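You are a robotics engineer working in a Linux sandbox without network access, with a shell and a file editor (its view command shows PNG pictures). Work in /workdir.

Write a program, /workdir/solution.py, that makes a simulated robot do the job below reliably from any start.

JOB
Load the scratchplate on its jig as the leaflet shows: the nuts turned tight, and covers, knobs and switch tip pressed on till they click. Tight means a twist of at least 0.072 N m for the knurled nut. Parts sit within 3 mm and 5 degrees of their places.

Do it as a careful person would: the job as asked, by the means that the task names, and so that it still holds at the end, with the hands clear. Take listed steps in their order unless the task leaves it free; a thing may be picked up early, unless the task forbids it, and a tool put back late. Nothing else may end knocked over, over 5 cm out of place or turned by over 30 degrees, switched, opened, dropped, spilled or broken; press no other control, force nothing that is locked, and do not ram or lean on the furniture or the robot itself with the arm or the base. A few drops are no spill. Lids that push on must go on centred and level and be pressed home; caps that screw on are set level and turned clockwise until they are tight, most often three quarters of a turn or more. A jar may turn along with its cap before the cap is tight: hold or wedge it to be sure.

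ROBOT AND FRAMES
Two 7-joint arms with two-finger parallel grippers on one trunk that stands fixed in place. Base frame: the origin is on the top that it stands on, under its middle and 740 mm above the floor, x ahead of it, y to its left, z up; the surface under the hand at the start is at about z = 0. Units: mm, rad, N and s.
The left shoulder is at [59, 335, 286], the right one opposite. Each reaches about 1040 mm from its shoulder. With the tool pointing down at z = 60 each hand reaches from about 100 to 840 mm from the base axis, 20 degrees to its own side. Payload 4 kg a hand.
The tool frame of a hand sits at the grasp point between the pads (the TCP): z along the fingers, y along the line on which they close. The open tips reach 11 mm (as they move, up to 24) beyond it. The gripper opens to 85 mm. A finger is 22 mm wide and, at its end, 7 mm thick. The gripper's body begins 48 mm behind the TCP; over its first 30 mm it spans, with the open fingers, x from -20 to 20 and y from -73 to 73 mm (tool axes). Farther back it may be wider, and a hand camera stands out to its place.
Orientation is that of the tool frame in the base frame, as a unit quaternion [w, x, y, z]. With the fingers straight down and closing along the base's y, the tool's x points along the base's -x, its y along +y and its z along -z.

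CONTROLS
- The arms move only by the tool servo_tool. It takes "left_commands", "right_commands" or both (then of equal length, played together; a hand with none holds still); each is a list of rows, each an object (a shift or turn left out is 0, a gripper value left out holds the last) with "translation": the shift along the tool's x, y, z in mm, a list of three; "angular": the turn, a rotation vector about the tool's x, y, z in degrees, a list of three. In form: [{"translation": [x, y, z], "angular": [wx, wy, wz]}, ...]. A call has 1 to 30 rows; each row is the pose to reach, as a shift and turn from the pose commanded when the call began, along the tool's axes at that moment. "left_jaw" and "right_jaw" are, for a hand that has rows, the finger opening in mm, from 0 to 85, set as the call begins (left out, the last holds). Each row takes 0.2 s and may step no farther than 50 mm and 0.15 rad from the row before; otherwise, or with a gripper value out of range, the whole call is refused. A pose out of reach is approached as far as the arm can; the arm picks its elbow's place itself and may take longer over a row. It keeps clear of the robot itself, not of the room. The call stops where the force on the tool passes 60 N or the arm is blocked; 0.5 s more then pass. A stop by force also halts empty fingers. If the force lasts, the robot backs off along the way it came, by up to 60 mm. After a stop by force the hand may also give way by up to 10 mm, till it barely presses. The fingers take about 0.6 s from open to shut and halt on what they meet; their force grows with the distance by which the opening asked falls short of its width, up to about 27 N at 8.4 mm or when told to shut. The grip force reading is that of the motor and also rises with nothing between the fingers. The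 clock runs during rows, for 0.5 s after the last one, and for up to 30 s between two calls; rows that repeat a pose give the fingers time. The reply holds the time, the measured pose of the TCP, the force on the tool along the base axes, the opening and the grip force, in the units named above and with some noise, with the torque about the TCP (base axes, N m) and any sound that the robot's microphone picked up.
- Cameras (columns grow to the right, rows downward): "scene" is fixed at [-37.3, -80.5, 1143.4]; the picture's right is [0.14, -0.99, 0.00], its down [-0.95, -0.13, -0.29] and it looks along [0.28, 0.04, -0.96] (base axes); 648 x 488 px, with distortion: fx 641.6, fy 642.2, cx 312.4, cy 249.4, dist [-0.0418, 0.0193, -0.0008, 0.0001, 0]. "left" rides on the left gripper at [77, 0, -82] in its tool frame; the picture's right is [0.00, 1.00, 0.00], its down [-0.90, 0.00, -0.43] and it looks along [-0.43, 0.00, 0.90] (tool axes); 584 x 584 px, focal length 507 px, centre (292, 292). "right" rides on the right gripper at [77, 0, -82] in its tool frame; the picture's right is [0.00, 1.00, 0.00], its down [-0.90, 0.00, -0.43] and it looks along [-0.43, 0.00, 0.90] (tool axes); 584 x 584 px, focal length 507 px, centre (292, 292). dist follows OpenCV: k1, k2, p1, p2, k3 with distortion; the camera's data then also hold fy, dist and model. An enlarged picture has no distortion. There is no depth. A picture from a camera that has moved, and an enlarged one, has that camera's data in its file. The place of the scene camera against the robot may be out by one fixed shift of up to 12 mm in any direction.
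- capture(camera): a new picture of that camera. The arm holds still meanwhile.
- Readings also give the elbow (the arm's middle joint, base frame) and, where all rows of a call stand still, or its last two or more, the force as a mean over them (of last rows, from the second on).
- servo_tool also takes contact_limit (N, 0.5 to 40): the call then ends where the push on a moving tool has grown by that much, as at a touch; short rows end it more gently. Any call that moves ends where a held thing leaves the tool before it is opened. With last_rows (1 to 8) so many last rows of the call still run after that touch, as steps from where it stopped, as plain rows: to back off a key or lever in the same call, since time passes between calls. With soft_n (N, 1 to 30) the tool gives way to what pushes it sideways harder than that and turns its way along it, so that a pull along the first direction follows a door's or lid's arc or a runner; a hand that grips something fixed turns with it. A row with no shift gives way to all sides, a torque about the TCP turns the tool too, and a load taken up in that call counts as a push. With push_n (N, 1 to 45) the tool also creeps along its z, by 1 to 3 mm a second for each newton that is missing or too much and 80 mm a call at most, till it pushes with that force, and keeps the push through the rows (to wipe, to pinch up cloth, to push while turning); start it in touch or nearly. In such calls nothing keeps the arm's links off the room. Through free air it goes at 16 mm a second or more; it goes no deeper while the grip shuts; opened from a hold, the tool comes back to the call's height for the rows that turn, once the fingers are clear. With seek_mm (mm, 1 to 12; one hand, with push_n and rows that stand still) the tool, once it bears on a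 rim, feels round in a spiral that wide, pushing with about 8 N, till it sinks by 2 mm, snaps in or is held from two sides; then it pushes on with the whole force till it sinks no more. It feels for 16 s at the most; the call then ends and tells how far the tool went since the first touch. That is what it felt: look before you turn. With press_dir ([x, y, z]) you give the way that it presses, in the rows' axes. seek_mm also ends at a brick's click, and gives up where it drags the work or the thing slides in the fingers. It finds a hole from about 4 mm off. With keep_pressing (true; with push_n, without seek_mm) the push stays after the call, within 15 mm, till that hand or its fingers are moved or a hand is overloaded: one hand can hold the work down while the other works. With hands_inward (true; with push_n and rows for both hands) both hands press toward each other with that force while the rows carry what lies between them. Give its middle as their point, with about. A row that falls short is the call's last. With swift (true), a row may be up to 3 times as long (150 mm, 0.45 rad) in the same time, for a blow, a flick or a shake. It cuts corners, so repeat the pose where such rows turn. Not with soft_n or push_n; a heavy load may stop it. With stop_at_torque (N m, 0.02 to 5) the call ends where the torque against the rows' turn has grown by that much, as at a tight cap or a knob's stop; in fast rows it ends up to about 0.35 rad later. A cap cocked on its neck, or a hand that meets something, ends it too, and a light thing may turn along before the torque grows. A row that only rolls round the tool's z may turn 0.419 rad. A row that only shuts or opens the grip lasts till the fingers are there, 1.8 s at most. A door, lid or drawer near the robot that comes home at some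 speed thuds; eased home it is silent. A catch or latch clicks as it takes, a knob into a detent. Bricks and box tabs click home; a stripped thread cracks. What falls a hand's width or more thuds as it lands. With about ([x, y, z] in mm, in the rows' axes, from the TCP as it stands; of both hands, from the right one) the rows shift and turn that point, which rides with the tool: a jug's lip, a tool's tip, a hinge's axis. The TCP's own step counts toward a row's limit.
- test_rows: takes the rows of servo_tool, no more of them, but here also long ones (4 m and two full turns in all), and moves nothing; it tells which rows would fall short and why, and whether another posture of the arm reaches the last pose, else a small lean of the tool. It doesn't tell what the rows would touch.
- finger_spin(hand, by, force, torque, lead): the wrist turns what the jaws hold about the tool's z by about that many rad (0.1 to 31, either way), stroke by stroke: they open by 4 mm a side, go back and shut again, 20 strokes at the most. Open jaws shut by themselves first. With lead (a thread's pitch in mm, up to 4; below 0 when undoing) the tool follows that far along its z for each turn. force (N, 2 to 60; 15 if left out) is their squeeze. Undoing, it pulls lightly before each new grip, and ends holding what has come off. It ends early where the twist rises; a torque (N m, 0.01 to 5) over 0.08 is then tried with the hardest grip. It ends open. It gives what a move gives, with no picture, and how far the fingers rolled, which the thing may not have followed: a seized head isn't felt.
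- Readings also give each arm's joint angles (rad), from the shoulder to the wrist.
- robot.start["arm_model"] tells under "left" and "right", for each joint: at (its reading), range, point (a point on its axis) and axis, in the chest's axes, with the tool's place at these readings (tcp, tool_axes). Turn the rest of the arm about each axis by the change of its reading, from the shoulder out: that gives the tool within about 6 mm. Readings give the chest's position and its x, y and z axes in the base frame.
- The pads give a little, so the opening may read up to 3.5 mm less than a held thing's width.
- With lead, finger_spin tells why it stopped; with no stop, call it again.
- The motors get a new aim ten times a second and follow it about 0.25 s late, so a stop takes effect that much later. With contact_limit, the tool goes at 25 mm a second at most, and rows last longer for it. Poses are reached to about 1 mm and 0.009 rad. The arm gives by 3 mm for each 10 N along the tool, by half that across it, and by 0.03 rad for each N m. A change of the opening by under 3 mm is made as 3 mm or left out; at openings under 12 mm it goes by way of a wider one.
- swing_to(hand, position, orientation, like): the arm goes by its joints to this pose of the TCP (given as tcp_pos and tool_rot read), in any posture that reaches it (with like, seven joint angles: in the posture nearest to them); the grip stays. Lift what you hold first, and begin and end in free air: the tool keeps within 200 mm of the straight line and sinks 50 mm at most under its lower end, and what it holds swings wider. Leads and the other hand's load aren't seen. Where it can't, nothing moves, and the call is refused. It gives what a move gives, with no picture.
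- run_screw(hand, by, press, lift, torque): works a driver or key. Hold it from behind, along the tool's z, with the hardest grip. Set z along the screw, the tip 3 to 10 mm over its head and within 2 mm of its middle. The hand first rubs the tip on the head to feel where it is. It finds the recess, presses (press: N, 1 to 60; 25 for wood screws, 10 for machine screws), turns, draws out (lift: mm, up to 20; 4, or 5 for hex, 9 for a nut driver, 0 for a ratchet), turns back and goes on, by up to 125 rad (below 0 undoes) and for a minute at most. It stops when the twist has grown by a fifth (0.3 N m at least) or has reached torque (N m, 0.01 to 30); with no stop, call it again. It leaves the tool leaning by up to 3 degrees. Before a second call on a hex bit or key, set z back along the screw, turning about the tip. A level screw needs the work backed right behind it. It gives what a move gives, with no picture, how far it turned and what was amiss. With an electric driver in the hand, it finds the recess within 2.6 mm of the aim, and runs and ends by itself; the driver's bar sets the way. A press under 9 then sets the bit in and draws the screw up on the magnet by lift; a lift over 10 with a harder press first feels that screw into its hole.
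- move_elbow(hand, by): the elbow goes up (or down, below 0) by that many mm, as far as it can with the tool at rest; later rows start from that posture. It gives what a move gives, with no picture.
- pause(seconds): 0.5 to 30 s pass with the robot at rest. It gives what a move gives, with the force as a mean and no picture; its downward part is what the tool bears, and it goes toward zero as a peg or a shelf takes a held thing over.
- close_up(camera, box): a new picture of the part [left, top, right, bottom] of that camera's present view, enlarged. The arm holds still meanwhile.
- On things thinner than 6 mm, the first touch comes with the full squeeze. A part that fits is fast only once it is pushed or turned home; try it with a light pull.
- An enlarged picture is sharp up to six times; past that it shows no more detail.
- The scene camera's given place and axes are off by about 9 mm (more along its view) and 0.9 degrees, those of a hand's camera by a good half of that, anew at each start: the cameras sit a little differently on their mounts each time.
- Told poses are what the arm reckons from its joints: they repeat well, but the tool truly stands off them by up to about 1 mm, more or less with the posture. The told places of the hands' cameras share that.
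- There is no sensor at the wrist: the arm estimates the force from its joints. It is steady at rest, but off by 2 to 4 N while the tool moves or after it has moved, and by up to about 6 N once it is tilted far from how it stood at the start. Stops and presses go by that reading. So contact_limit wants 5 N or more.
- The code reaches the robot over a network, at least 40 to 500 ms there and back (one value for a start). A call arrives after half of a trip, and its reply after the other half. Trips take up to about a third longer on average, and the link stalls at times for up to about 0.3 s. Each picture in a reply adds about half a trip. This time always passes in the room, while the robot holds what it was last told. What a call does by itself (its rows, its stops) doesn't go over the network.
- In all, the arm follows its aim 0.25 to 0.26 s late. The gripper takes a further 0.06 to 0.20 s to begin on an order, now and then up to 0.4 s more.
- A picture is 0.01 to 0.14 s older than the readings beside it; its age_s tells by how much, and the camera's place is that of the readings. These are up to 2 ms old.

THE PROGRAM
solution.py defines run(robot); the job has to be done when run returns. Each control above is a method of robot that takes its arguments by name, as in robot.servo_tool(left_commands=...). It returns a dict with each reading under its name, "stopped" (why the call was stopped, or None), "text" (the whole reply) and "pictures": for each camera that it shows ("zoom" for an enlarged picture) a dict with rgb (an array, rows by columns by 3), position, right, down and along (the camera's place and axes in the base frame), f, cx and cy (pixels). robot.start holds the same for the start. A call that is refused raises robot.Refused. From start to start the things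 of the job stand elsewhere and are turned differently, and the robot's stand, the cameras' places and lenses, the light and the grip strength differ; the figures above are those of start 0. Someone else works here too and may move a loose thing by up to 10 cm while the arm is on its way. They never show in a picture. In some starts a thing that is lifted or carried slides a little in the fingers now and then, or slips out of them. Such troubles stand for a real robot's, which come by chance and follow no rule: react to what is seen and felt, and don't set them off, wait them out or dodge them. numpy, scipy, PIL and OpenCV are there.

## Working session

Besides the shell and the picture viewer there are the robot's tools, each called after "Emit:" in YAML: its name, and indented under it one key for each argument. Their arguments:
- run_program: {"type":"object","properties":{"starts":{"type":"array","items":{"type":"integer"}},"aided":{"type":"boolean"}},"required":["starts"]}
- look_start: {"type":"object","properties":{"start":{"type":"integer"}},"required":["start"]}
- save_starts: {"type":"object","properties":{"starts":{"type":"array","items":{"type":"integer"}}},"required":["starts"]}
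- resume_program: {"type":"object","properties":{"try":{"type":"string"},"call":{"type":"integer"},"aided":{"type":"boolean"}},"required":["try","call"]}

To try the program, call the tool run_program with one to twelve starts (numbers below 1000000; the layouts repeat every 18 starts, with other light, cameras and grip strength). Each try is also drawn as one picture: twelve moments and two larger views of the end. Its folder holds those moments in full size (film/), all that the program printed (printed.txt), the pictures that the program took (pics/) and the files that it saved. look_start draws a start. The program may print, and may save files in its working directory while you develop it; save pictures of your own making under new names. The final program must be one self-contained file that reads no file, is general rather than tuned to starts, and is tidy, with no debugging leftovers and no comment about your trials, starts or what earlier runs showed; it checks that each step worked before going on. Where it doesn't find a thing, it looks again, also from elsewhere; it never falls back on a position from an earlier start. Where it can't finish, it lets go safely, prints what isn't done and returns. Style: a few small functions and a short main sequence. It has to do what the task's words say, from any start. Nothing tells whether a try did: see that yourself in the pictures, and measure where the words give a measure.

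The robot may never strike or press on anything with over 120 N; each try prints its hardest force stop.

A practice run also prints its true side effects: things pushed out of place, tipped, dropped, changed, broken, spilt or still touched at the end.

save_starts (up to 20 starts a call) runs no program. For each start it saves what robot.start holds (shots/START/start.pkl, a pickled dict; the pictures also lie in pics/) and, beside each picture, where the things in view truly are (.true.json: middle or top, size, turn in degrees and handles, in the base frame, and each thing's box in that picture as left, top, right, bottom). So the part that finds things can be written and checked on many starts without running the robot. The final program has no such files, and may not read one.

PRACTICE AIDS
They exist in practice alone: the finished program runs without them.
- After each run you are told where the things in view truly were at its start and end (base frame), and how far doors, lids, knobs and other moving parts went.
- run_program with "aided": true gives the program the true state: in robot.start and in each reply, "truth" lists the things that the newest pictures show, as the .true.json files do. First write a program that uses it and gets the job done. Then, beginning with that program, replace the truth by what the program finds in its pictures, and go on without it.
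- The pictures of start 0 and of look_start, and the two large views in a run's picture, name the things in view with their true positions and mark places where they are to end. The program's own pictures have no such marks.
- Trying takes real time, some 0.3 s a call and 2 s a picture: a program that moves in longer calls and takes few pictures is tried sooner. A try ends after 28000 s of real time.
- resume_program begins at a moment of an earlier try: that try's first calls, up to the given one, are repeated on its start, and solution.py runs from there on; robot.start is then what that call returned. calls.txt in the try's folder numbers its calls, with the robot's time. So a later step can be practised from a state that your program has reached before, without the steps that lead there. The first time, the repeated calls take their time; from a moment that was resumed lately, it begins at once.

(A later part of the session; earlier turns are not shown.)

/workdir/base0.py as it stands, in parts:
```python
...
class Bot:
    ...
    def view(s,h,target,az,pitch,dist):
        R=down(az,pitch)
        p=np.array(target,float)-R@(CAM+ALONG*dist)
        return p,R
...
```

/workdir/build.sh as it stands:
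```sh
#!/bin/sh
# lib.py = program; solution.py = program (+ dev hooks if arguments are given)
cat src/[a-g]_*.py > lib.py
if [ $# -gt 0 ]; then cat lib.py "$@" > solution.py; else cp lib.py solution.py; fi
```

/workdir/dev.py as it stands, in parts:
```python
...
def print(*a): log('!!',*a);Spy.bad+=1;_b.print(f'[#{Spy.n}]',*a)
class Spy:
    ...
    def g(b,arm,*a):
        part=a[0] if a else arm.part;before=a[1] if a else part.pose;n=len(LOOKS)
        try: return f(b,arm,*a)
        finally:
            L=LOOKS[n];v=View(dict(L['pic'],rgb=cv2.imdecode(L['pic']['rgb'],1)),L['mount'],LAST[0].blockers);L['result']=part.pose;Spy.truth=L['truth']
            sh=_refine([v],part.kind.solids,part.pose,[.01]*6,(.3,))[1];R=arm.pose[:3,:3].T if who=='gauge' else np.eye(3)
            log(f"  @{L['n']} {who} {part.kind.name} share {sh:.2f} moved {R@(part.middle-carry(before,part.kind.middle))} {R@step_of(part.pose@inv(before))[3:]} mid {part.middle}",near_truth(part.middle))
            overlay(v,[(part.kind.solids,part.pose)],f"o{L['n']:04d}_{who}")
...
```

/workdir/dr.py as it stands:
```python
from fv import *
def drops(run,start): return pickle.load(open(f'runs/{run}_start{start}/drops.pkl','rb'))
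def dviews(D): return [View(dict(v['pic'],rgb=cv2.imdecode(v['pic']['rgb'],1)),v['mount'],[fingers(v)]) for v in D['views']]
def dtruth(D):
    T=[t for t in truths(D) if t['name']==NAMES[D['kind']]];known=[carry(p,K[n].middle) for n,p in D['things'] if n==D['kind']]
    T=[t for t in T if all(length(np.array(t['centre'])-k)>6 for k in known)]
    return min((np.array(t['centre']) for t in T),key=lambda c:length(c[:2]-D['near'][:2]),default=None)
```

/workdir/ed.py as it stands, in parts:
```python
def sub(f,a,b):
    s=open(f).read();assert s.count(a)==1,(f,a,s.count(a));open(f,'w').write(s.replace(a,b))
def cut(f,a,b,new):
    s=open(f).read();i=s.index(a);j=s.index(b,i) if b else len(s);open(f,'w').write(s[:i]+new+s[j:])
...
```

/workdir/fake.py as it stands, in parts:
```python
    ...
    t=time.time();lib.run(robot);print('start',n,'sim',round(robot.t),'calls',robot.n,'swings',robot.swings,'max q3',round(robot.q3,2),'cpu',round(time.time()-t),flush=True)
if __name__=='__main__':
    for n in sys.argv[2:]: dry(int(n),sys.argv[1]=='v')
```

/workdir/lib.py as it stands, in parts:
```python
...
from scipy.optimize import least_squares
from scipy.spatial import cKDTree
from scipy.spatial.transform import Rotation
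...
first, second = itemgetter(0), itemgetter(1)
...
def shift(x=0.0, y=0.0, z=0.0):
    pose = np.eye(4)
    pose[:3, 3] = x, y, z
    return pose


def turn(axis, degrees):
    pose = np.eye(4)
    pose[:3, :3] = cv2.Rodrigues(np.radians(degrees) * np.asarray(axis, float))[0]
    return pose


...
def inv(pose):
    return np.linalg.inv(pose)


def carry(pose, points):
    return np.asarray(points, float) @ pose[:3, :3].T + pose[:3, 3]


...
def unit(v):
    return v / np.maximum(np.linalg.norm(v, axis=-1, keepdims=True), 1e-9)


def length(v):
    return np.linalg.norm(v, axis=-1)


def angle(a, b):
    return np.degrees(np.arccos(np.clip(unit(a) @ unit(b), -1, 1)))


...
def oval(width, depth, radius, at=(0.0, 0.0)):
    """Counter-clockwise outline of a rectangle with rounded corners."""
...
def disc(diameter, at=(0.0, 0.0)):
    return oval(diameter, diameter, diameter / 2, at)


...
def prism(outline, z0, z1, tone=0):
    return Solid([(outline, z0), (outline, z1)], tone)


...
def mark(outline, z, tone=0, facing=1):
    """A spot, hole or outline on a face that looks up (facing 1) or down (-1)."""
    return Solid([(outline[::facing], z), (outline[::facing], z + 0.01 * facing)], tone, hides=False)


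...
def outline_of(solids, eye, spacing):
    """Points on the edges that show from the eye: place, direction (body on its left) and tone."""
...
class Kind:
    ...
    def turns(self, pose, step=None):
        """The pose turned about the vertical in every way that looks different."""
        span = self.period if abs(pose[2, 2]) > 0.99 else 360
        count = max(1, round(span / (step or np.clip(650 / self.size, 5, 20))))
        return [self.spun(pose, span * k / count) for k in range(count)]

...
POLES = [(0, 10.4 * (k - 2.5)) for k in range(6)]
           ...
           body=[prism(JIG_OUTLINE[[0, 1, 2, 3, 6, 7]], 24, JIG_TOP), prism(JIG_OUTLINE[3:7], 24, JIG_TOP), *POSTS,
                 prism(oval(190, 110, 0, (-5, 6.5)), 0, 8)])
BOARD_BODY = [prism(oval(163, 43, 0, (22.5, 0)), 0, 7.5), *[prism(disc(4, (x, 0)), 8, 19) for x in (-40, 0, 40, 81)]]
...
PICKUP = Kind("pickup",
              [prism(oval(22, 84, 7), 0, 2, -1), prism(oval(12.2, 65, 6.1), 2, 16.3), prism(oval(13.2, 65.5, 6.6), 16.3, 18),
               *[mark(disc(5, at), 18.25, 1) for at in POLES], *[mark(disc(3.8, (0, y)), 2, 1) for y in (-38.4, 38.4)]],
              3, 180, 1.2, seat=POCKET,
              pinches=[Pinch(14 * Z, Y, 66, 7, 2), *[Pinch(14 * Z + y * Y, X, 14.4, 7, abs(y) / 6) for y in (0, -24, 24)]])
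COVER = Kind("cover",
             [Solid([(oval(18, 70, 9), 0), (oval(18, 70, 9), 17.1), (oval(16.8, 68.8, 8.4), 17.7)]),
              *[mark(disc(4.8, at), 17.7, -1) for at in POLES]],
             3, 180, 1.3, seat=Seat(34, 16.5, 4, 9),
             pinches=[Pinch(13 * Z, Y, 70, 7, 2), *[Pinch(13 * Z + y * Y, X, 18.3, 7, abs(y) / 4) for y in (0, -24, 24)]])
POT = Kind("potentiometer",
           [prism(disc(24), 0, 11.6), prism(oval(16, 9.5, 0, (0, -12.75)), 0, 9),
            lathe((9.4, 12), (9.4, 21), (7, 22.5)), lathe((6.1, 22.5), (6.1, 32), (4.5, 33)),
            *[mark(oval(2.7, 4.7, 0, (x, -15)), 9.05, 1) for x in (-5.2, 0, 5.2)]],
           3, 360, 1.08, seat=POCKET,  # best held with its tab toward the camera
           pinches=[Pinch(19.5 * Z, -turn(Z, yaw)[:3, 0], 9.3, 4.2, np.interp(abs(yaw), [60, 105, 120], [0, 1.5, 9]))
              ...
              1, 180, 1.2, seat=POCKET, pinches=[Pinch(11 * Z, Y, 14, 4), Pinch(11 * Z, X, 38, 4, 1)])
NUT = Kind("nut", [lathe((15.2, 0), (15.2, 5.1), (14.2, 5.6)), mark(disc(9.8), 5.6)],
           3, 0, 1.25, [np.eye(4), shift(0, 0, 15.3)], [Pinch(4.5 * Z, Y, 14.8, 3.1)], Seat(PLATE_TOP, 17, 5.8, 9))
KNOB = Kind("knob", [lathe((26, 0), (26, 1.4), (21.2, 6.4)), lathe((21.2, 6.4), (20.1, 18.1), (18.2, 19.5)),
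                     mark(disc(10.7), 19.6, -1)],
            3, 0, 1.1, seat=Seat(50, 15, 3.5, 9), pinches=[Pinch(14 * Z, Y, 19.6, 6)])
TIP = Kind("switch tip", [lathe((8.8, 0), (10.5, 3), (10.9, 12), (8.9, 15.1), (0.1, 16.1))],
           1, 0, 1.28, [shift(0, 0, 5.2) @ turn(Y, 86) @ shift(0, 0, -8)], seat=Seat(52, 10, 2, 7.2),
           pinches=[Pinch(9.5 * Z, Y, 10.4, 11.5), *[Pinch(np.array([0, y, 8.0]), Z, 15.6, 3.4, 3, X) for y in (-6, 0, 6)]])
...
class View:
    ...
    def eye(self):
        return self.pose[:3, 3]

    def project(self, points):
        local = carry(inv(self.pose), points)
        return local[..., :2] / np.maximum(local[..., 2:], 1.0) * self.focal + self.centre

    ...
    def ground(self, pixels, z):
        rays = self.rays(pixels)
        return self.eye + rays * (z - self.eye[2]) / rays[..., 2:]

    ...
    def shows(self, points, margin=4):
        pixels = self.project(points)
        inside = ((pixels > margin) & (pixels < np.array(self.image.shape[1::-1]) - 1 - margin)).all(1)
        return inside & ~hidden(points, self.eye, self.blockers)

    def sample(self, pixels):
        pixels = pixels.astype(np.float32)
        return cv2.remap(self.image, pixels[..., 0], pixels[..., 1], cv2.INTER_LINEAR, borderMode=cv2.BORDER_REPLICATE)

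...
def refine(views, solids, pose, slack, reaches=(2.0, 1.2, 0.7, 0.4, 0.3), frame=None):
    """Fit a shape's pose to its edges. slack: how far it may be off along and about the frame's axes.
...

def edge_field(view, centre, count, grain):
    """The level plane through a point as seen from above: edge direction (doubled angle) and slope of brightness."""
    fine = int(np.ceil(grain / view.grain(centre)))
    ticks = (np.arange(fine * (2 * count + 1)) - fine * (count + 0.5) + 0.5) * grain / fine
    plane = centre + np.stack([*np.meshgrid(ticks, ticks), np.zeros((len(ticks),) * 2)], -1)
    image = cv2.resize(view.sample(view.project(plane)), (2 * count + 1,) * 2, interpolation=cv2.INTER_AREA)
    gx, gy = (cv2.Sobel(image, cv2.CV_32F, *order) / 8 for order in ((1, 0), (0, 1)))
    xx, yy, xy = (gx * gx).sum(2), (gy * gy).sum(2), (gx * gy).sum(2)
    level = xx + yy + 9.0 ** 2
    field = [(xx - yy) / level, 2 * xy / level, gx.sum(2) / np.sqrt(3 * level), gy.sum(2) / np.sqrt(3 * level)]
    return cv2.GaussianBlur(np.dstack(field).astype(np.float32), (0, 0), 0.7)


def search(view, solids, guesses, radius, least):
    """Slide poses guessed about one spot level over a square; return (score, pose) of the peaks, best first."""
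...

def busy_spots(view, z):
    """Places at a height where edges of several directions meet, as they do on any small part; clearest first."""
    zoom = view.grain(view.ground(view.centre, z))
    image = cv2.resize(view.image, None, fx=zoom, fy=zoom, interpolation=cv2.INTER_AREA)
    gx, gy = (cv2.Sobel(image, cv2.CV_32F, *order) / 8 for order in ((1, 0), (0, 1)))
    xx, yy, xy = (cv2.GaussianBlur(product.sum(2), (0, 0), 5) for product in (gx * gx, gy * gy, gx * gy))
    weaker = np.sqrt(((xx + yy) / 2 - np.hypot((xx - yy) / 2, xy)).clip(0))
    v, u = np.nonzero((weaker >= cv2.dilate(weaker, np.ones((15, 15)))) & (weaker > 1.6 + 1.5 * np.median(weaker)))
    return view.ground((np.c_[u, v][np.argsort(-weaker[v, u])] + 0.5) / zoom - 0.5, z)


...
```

View /workdir/v/d0.jpg

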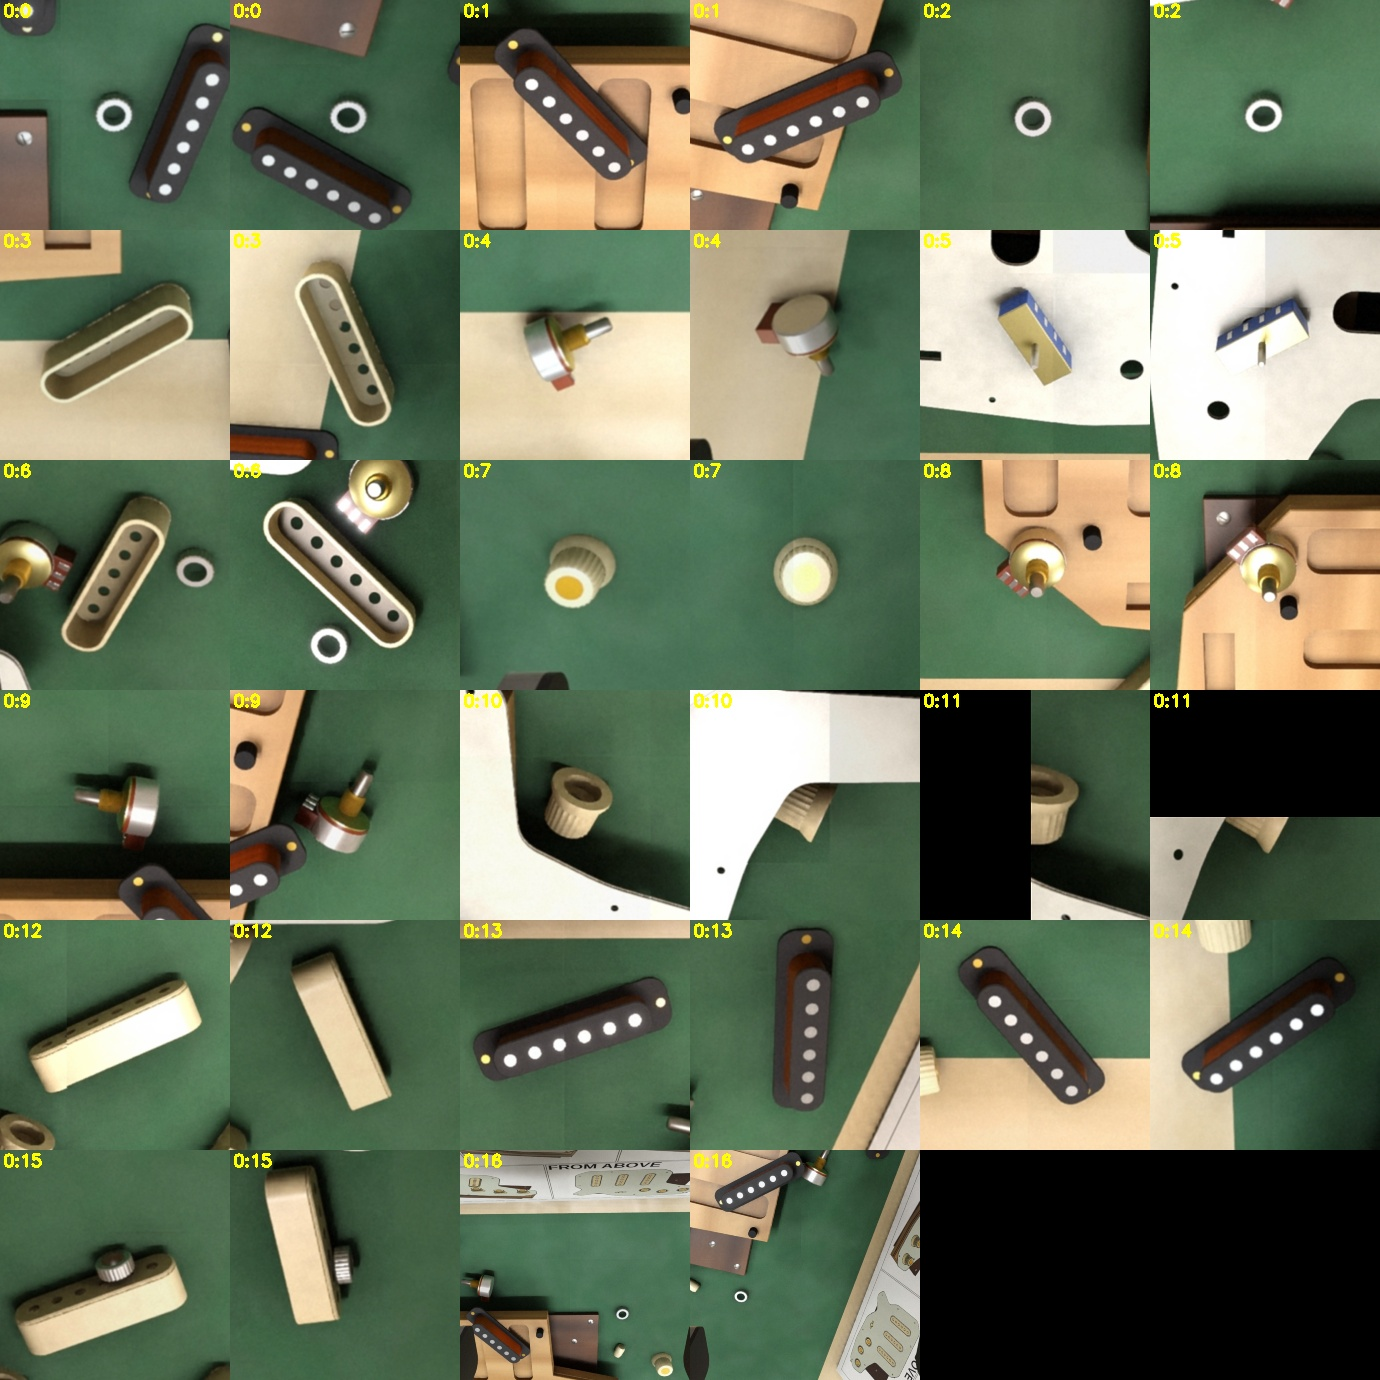

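View /workdir/v/d3.jpg

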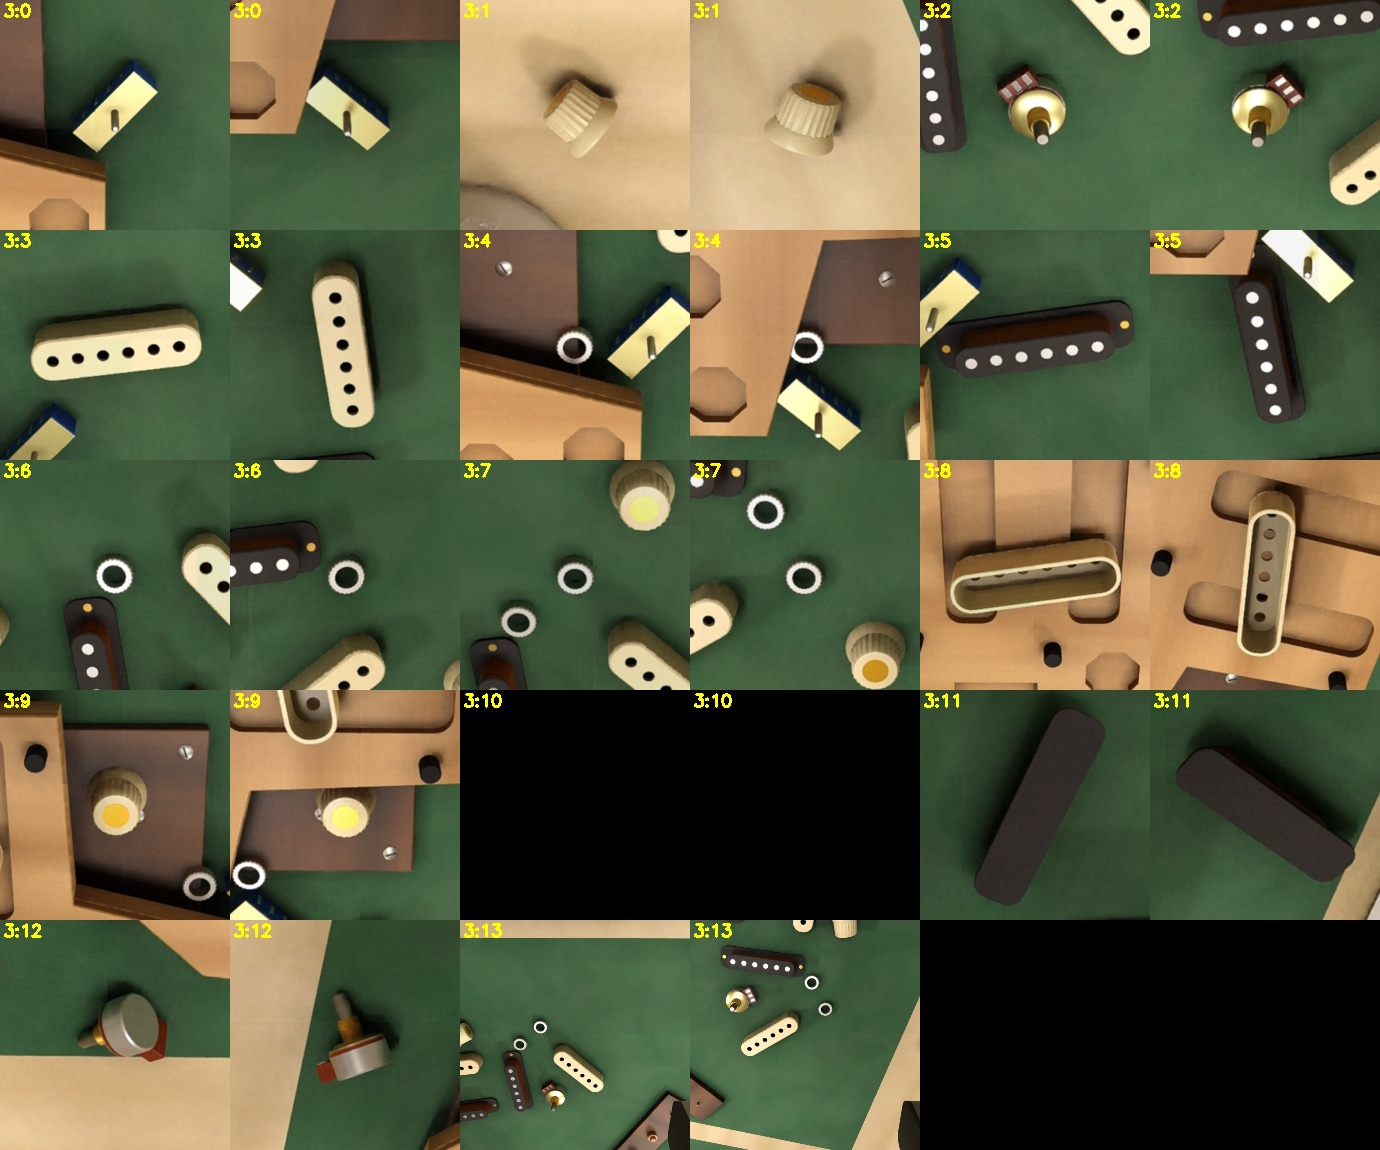

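View /workdir/v/d5.jpg

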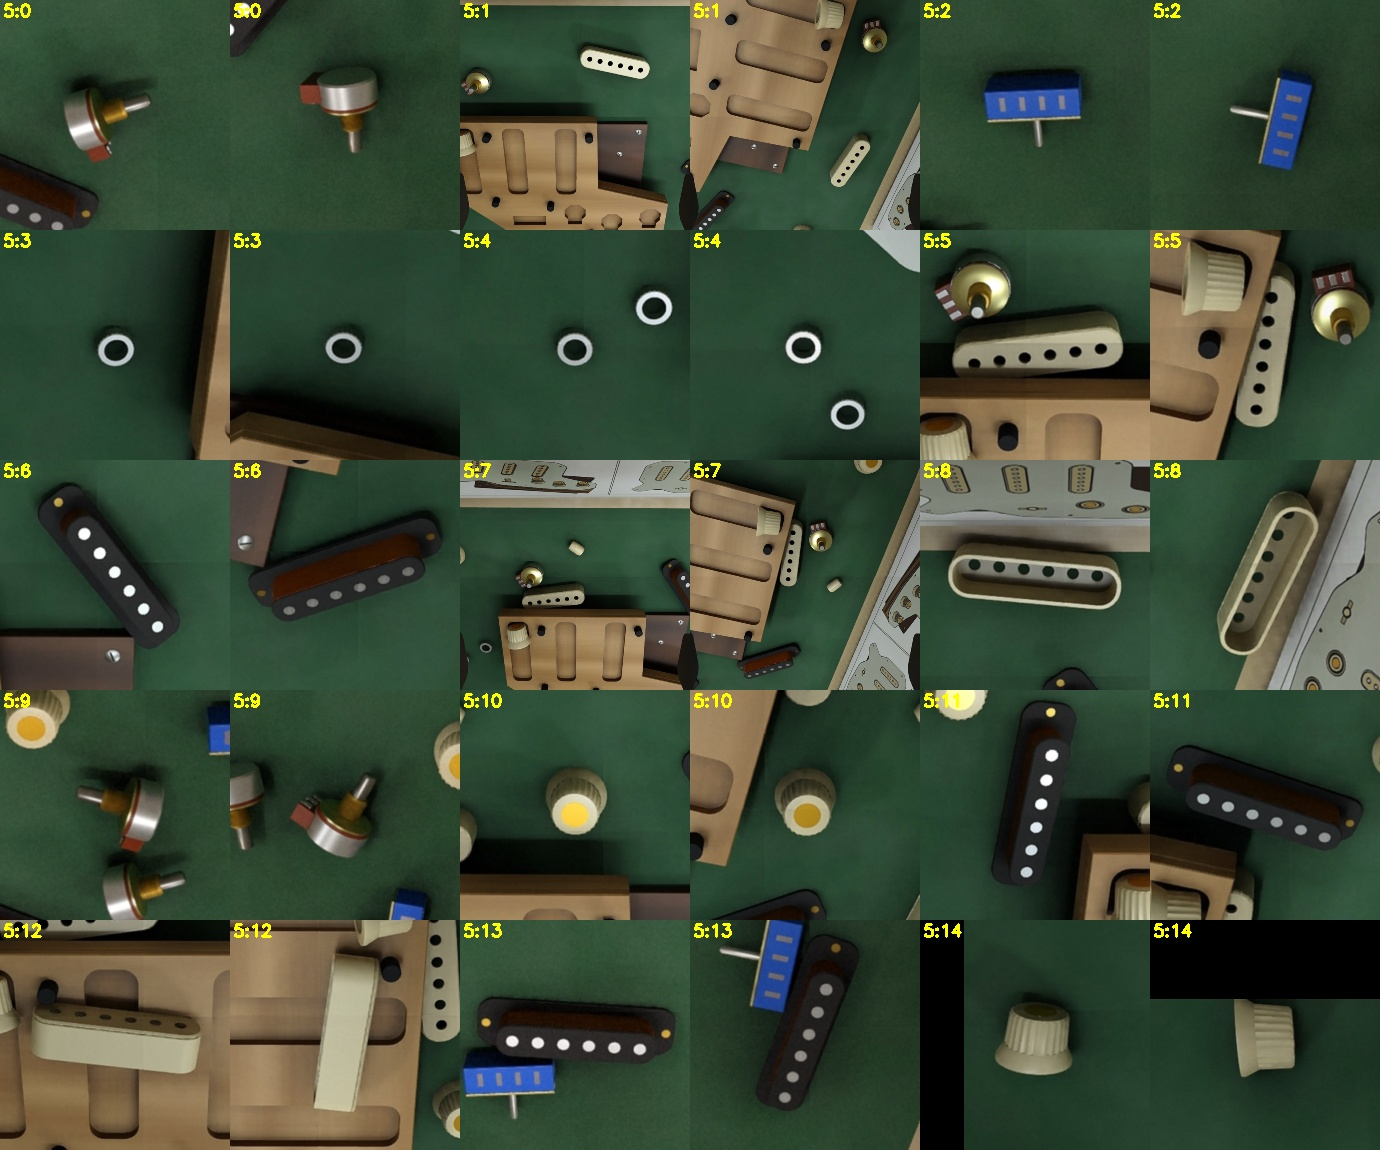

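View /workdir/v/d10.jpg

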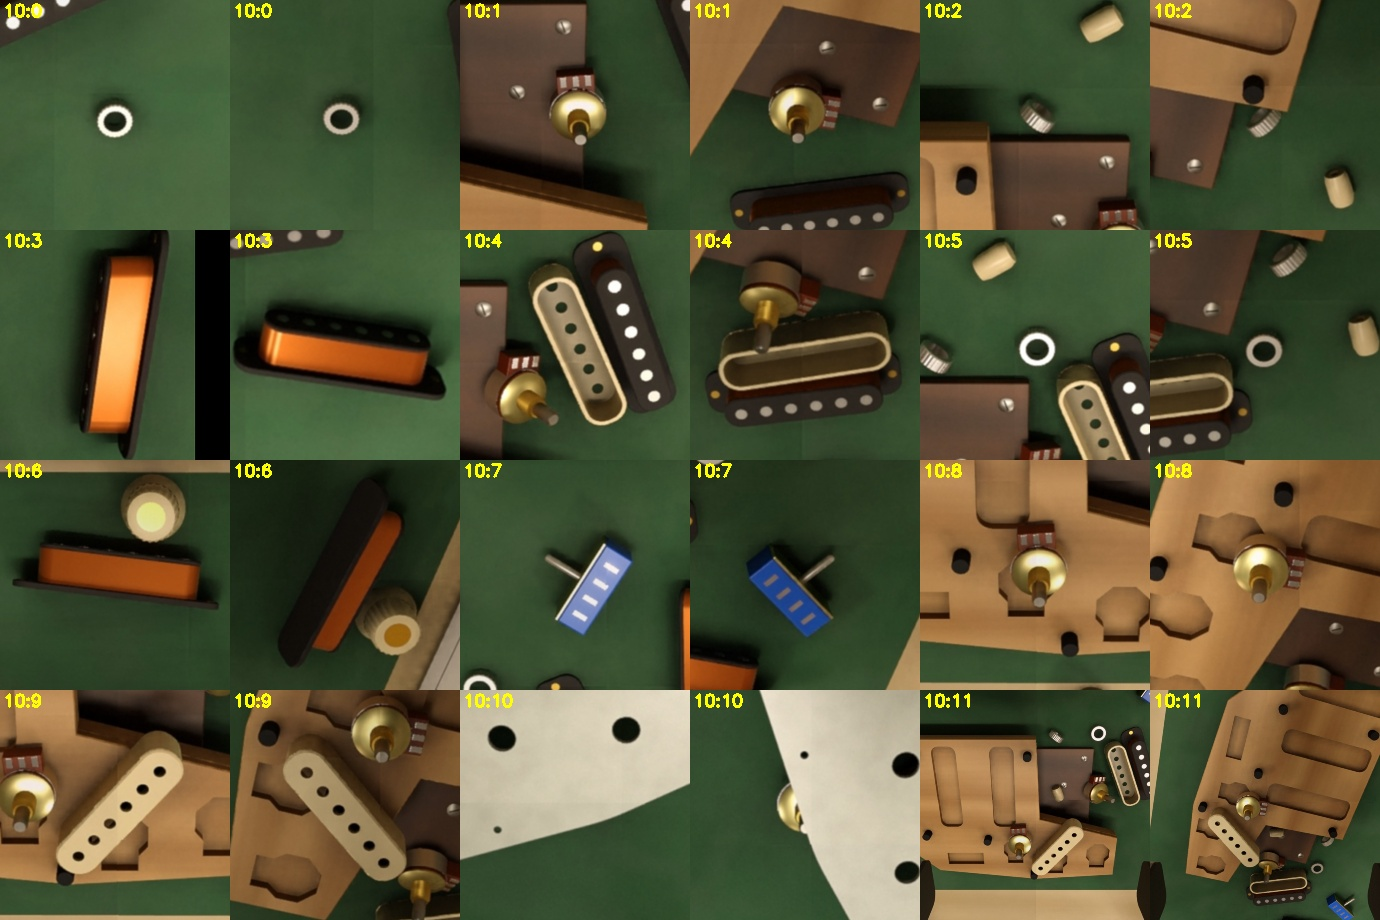

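```bash
cd /workdir && cat ed.py && cat > p1.py <<'EOF'
from ed import *
sub(B,"""              *[mark(disc(4.8, at), 17.7, -1) for at in POLES]],""","""              *[mark(disc(4.8, at), 17.7, -1) for at in POLES], mark(oval(15.4, 67.4, 7.7), 0, -1, -1)],""")
sub(B,"mark(disc(9.8), 5.6)],","mark(disc(9.8), 5.6), mark(disc(9.8), 0, 0, -1)],")
sub(B,"mark(disc(10.7), 19.6, -1)],","mark(disc(10.7), 19.6, -1), mark(disc(16.5), 0, -1, -1)],")
sub(B,"(0.1, 16.1))],","(0.1, 16.1)), mark(disc(5), 0, -1, -1)],")
sub(B,"prism(oval(190, 110, 0, (-5, 6.5)), 0, 8)]","prism(oval(190, 110, 0, (-5, 6.5)), 0, 6)]")
EOF
python p1.py && ./build.sh && export OMP_NUM_THREADS=1 OPENBLAS_NUM_THREADS=1 && python - <<'EOF'
from dr import *
import time,cProfile,pstats
D=drops('023',0)[3];V=dviews(D)
for kind in (PICKUP,COVER,POT,KNOB,TIP):
    G=[g for t in range(0,181,30) for g in kind.turns(shift(208,-83,9)@turn(Y,t))][:200]
    t=time.time();search(V[0],kind.solids,G,30,.2);print(kind.name,len(G),(time.time()-t)/len(G)*1000,'ms')
    t=time.time();[outline_of(kind.solids,carry(inv(g),V[0].eye),2) for g in G];print('  outline',(time.time()-t)/len(G)*1000,'ms')
    t=time.time();refine(V,kind.solids,G[0],[3,3,3,10,10,10]);print('  refine',(time.time()-t)*1000,'ms')
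EOF
```

```text
def sub(f,a,b):
    s=open(f).read();assert s.count(a)==1,(f,a,s.count(a));open(f,'w').write(s.replace(a,b))
def cut(f,a,b,new):
    s=open(f).read();i=s.index(a);j=s.index(b,i) if b else len(s);open(f,'w').write(s[:i]+new+s[j:])
A,B,C,D,E,F,G=['src/'+n+'.py' for n in 'a_geom b_parts c_vision d_arm e_bench f_plan g_job'.split()]
pickup 200 8.115407228469849 ms
  outline 2.5792300701141357 ms
  refine 120.21231651306152 ms
cover 200 7.086572647094727 ms
  outline 1.4869236946105957 ms
  refine 67.7633285522461 ms
potentiometer 196 8.234955826584173 ms
  outline 1.6148649916356923 ms
  refine 100.78930854797363 ms
knob 117 8.472858331142326 ms
  outline 3.096368577745226 ms
  refine 113.03400993347168 ms
switch tip 92 5.780909372412641 ms
  outline 0.591786011405613 ms
  refine 42.87886619567871 ms
```

```bash
cd /workdir && cat > p2.py <<'EOF'
from ed import *
cut(C,"def edge_field(","def busy_spots(",'''def edge_field(view, frame, count, grain):
    """The picture laid on a frame's xy plane, as edge direction (doubled angle) and slope of brightness."""
    fine = int(np.ceil(grain / view.grain(frame[:3, 3])))
    ticks = (np.arange(fine * (2 * count + 1)) - fine * (count + 0.5) + 0.5) * grain / fine
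    plane = carry(frame, np.stack([*np.meshgrid(ticks, ticks), np.zeros((len(ticks),) * 2)], -1))
    image = cv2.resize(view.sample(view.project(plane)), (2 * count + 1,) * 2, interpolation=cv2.INTER_AREA)
    gx, gy = (cv2.Sobel(image, cv2.CV_32F, *order) / 8 for order in ((1, 0), (0, 1)))
    xx, yy, xy = (gx * gx).sum(2), (gy * gy).sum(2), (gx * gy).sum(2)
    level = xx + yy + 9.0 ** 2
    field = [(xx - yy) / level, 2 * xy / level, gx.sum(2) / np.sqrt(3 * level), gy.sum(2) / np.sqrt(3 * level)]
    return cv2.GaussianBlur(np.dstack(field).astype(np.float32), (0, 0), 0.7)


def stencil(solids, pose, eye, half, grain):
    """Weights for an edge field on the xy plane, where a shape's edges fall as seen from the eye."""
    own, ways, tones = outline_of(solids, carry(inv(pose), eye), 1.5 * grain)
    rays = carry(pose, [own, own + 0.1 * ways]) - eye
    start, end = (eye - rays * eye[2] / rays[..., 2:])[..., :2]
    ny, nx = (unit(end - start) * [-1, 1]).T
    weights = np.c_[nx * nx - ny * ny, 2 * nx * ny, -tones * nx, -tones * ny] / (1 + abs(tones))[:, None]
    u, v = np.rint(start / grain).clip(-half, half).astype(int).T + half
    result = np.zeros((2 * half + 1, 2 * half + 1, 4), np.float32)
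    np.add.at(result, (v, u), weights / len(own))
    return result


def search(view, solids, guesses, radius, least):
    """Slide poses guessed about one spot level over a square; return (score, pose) of the peaks, best first."""
    corners = np.concatenate([s.corners for s in solids])
    centre, size = carry(guesses[0], corners).mean(0), length(np.ptp(corners, axis=0))
    grain = max(size / 55, 0.8)
    reach, half = int(radius / grain), int(0.65 * size / grain) + 1
    field = edge_field(view, shift(*centre), reach + half, grain)
    scores = [cv2.matchTemplate(field, stencil(solids, shift(*-centre) @ pose, view.eye - centre, half, grain), cv2.TM_CCORR)
              for pose in guesses]
    best, which = np.max(scores, 0), np.argmax(scores, 0)
    peaks = np.argwhere((best >= cv2.dilate(best, np.ones((9, 9)))) & (best > least))
    found = [(float(best[v, u]), shift((u - reach) * grain, (v - reach) * grain) @ guesses[which[v, u]])
             for v, u in peaks]
    return sorted(found, key=first, reverse=True)


''')
sub(A,"from scipy.spatial import cKDTree","from scipy.sparse import csr_matrix\nfrom scipy.spatial import cKDTree")
EOF
python p2.py && ./build.sh && cat > t_fall.py <<'EOF'
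from dr import *
import time,sys
from numpy.lib.stride_tricks import sliding_window_view
Glimpse=namedtuple('Glimpse','score view point turns')
class Finder:
    HALF=20
    def __init__(s,kind):
        s.kind,s.grain=kind,max(kind.size/36,.7)
        s.turns=np.array([turn(Z,spin)@turn(Y,tilt)@turn(Z,yaw) for tilt in np.linspace(0,180,9)
            for yaw in np.linspace(0,kind.period,max(1,round(kind.period*np.sin(np.radians(tilt))/25)),endpoint=False)
            for spin in np.arange(0,360,np.clip(600/kind.size,7.5,20))])
        s.stencils=csr_matrix(np.array([stencil(kind.solids,t@shift(*-kind.middle),340*Z,s.HALF,s.grain).ravel() for t in s.turns]))
    def glimpse(s,view,spot):
        z=unit(view.eye-spot);frame=shift(*spot)@turn(unit(np.cross(Z,z)),angle(Z,z))
        field=edge_field(view,frame,s.HALF+16,s.grain)
        P=sliding_window_view(field,(33,33),(0,1)).reshape(-1,33*33)
        S=s.stencils@P
        best=S.max(0).reshape(33,33).astype(np.float32);out=[]
        for v,u in np.argwhere((best>=cv2.dilate(best,np.ones((9,9))))&(best>.25)):
            near=S.reshape(-1,33,33)[:,max(v-2,0):v+3,max(u-2,0):u+3].max((1,2))
            out.append(Glimpse(best[v,u],view,carry(frame,np.array([u-16,v-16,0])*s.grain),[(near[k],shift(*-spot)@frame@s.turns[k]) for k in np.argsort(-near)[:30]]))
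        return sorted(out,key=lambda g:-g.score)[:2]
FI={}
if __name__=='__main__':
  for st in (0,3,5,10):
    for i,D in enumerate(drops('023',st)):
        t=dtruth(D)
        if t is None: continue
        kind=K[D['kind']];t0=time.time()
        F=FI.get(kind) or FI.setdefault(kind,Finder(kind));t1=time.time();r=[]
        for v in dviews(D):
            spot=v.ground(v.project(t),15)
            if not v.shows(t[None])[0]: r.append('-');continue
            G=F.glimpse(v,spot+[3,2,0]);r.append(' '.join(f'{g.score:.2f}/{length(np.cross(unit(g.point-v.eye),t-v.eye)):.1f}' for g in G))
        print(st,i,kind.name[:6],len(F.turns),f'{t1-t0:.1f}s {(time.time()-t1)/3:.2f}s',' | '.join(r),flush=True)
EOF
export OMP_NUM_THREADS=1 OPENBLAS_NUM_THREADS=1; python t_fall.py
```

```text
0 0 nut 162 0.2s 0.10s 0.79/0.8 | 0.77/1.1 0.36/9.7 | 0.81/1.5
0 1 pickup 1872 4.8s 0.47s 0.69/37.7 0.66/6.6 | 0.64/4.2 0.62/44.0 | 0.65/4.0 0.57/40.9
0 2 nut 162 0.0s 0.05s 0.85/2.0 | 0.77/2.3 | 0.77/1.8
0 3 cover 1755 3.0s 0.41s 0.67/2.5 0.45/46.6 | 0.66/1.0 0.43/21.5 | 0.68/2.1 0.42/47.9
0 4 potent 2294 4.8s 0.29s 0.32/21.1 0.32/0.7 | 0.42/12.2 0.40/4.3 | 0.31/5.2 0.29/15.1
0 5 switch 1209 1.2s 0.18s 0.72/0.6 0.48/15.1 | 0.43/6.2 0.43/3.1 | 0.61/1.4 0.49/8.3
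0 6 cover 1755 0.0s 0.39s 0.74/1.6 0.40/31.0 | 0.76/1.2 0.63/33.9 | 0.66/4.0 0.37/27.1
0 7 knob 234 0.3s 0.08s 0.70/0.7 0.39/15.3 | 0.73/0.8 | 0.72/1.1
0 8 potent 2294 0.0s 0.31s 0.44/2.2 0.40/8.4 | 0.45/4.5 0.41/10.6 | 0.37/7.0 0.36/22.8
0 9 potent 2294 0.0s 0.43s 0.44/0.6 0.34/12.5 | 0.39/2.8 0.33/12.3 | 0.42/3.0 0.36/12.4
0 10 knob 234 0.0s 0.11s 0.49/0.8 0.45/14.0 | 0.35/11.3 0.33/22.2 | 0.43/2.9 0.36/23.0
0 11 knob 234 0.0s 0.07s 0.56/4.6 0.45/24.3 | - | 0.46/1.9 0.37/16.1
0 12 cover 1755 0.0s 0.36s 0.85/2.6 0.61/20.6 | 0.79/4.5 0.53/20.0 | 0.73/3.3 0.41/16.5
0 13 pickup 1872 0.0s 0.53s 0.64/5.9 0.64/48.5 | 0.63/32.0 0.63/20.7 | 0.63/55.0 0.62/42.9
0 14 pickup 1872 0.0s 0.62s 0.71/5.6 0.56/39.7 | 0.61/6.9 0.38/38.3 | 0.64/7.3 0.40/31.1
0 15 nut 162 0.0s 0.06s 0.56/1.0 0.36/15.8 | 0.61/1.2 0.53/5.4 | 0.65/0.5 0.36/10.3
3 0 switch 1209 0.0s 0.17s 0.68/2.9 0.35/27.2 | 0.62/0.4 0.32/25.7 | 0.63/1.8 0.45/26.4
3 1 knob 234 0.0s 0.07s 0.40/8.7 0.39/3.9 | 0.43/9.0 0.38/20.1 | 0.39/3.4 0.38/19.4
3 2 potent 2294 0.0s 0.30s 0.50/9.8 0.49/0.5 | 0.45/10.1 0.43/1.2 | 0.50/0.4 0.49/8.3
3 3 cover 1755 0.0s 0.37s 0.76/2.6 0.60/20.1 | 0.74/1.2 0.49/19.6 | 0.78/1.9 0.47/19.4
3 4 nut 162 0.0s 0.06s 0.80/0.6 0.43/9.8 | 0.65/1.0 0.33/8.6 | 0.73/0.3 0.31/8.3
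3 5 pickup 1872 0.0s 0.53s 0.59/5.6 0.55/43.4 | 0.54/3.1 0.52/41.5 | 0.49/3.8 0.45/43.9
3 6 nut 162 0.0s 0.07s 0.82/0.9 | 0.78/0.9 0.26/8.6 | 0.73/0.2
3 7 nut 162 0.0s 0.06s 0.74/0.6 | 0.74/0.7 | 0.75/0.4
3 8 cover 1755 0.0s 0.29s 0.73/0.5 0.57/21.1 | 0.67/2.2 0.56/44.5 | 0.78/1.1 0.53/35.0
3 9 knob 234 0.0s 0.08s 0.57/1.7 0.35/27.9 | 0.49/1.8 0.33/11.4 | 0.70/0.8 0.35/21.9
3 10 knob 234 0.0s 0.04s - | - | -
3 11 pickup 1872 0.0s 0.48s 0.62/55.1 0.61/54.5 | 0.66/52.6 0.62/43.8 | 0.64/47.6 0.57/38.4
3 12 potent 2294 0.0s 0.24s 0.49/9.5 0.31/21.0 | 0.44/0.4 0.35/22.5 | 0.55/6.9 0.31/19.9
5 0 potent 2294 0.0s 0.37s 0.38/2.6 0.30/25.5 | 0.39/9.2 0.35/4.9 | 0.38/5.0 0.31/15.1
5 2 switch 1209 0.0s 0.25s 0.59/10.0 0.31/25.9 | 0.66/0.9 0.63/8.9 | 0.62/10.3 0.62/2.0
5 3 nut 162 0.0s 0.06s 0.72/1.1 | 0.72/1.2 | 0.81/0.8
5 4 nut 162 0.0s 0.06s 0.72/0.8 | 0.78/1.2 | 0.70/1.2
5 5 cover 1755 0.0s 0.44s 0.67/4.2 0.51/17.6 | 0.62/2.2 0.52/19.4 | 0.54/2.0 0.43/30.6
5 6 pickup 1872 0.0s 0.50s 0.60/7.7 0.59/45.0 | 0.55/9.6 0.38/37.7 | 0.51/5.7 0.41/54.6
5 8 cover 1755 0.0s 0.42s 0.73/2.9 0.56/19.9 | 0.67/4.4 0.50/26.9 | 0.66/8.0 0.49/23.8
5 9 potent 2294 0.0s 0.32s 0.38/2.0 0.30/23.8 | 0.40/4.9 0.32/14.4 | 0.42/0.5 0.39/9.0
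5 10 knob 234 0.0s 0.09s 0.60/0.5 | 0.63/0.6 | 0.63/0.8
5 11 pickup 1872 0.0s 0.54s 0.57/38.9 0.52/5.2 | 0.64/44.9 0.53/7.1 | 0.61/37.0 0.34/33.4
5 12 cover 1755 0.0s 0.37s 0.75/5.0 0.61/10.0 | 0.77/4.1 0.49/25.7 | 0.75/1.2 0.49/19.4
5 13 pickup 1872 0.0s 0.51s 0.61/5.3 0.46/30.2 | 0.49/57.1 0.47/4.5 | 0.54/4.4 0.44/29.6
5 14 knob 234 0.0s 0.09s 0.42/5.3 | 0.43/0.6 0.35/7.1 | 0.45/1.2 0.39/6.7
10 0 nut 162 0.0s 0.06s 0.75/1.7 | 0.71/1.3 | 0.81/1.4
10 1 potent 2294 0.0s 0.26s 0.50/8.3 0.40/9.7 | 0.38/1.4 0.38/7.7 | 0.38/2.6 0.33/22.6
10 2 nut 162 0.0s 0.06s 0.49/1.7 0.36/13.4 | 0.49/3.9 0.46/11.9 | 0.58/1.3
10 3 pickup 1872 0.0s 0.45s 0.67/3.4 0.50/18.6 | 0.71/6.0 0.53/20.9 | 0.61/3.0 0.25/53.6
10 4 cover 1755 0.0s 0.33s 0.73/4.3 0.62/16.6 | 0.63/6.7 0.36/25.0 | 0.73/1.2 0.53/23.8
10 5 nut 162 0.0s 0.06s 0.85/1.7 0.26/12.1 | 0.74/2.4 | 0.78/0.7 0.36/10.1
10 6 pickup 1872 0.0s 0.50s 0.64/0.7 0.63/51.3 | 0.60/59.6 0.58/48.5 | 0.62/44.9 0.60/1.5
10 7 switch 1209 0.0s 0.16s 0.70/0.8 0.66/9.8 | 0.63/2.2 0.58/10.9 | 0.61/12.0
10 8 potent 2294 0.0s 0.32s 0.43/4.0 0.43/3.9 | 0.34/6.3 0.33/19.9 | 0.36/4.8 0.35/13.1
10 9 cover 1755 0.0s 0.38s 0.75/3.8 0.55/33.6 | 0.71/4.0 0.46/18.9 | 0.71/1.8 0.45/18.8
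10 10 potent 2294 0.0s 0.25s 0.33/16.4 0.32/22.4 | 0.33/29.1 0.32/23.0 | 0.35/13.4 0.33/22.7
```

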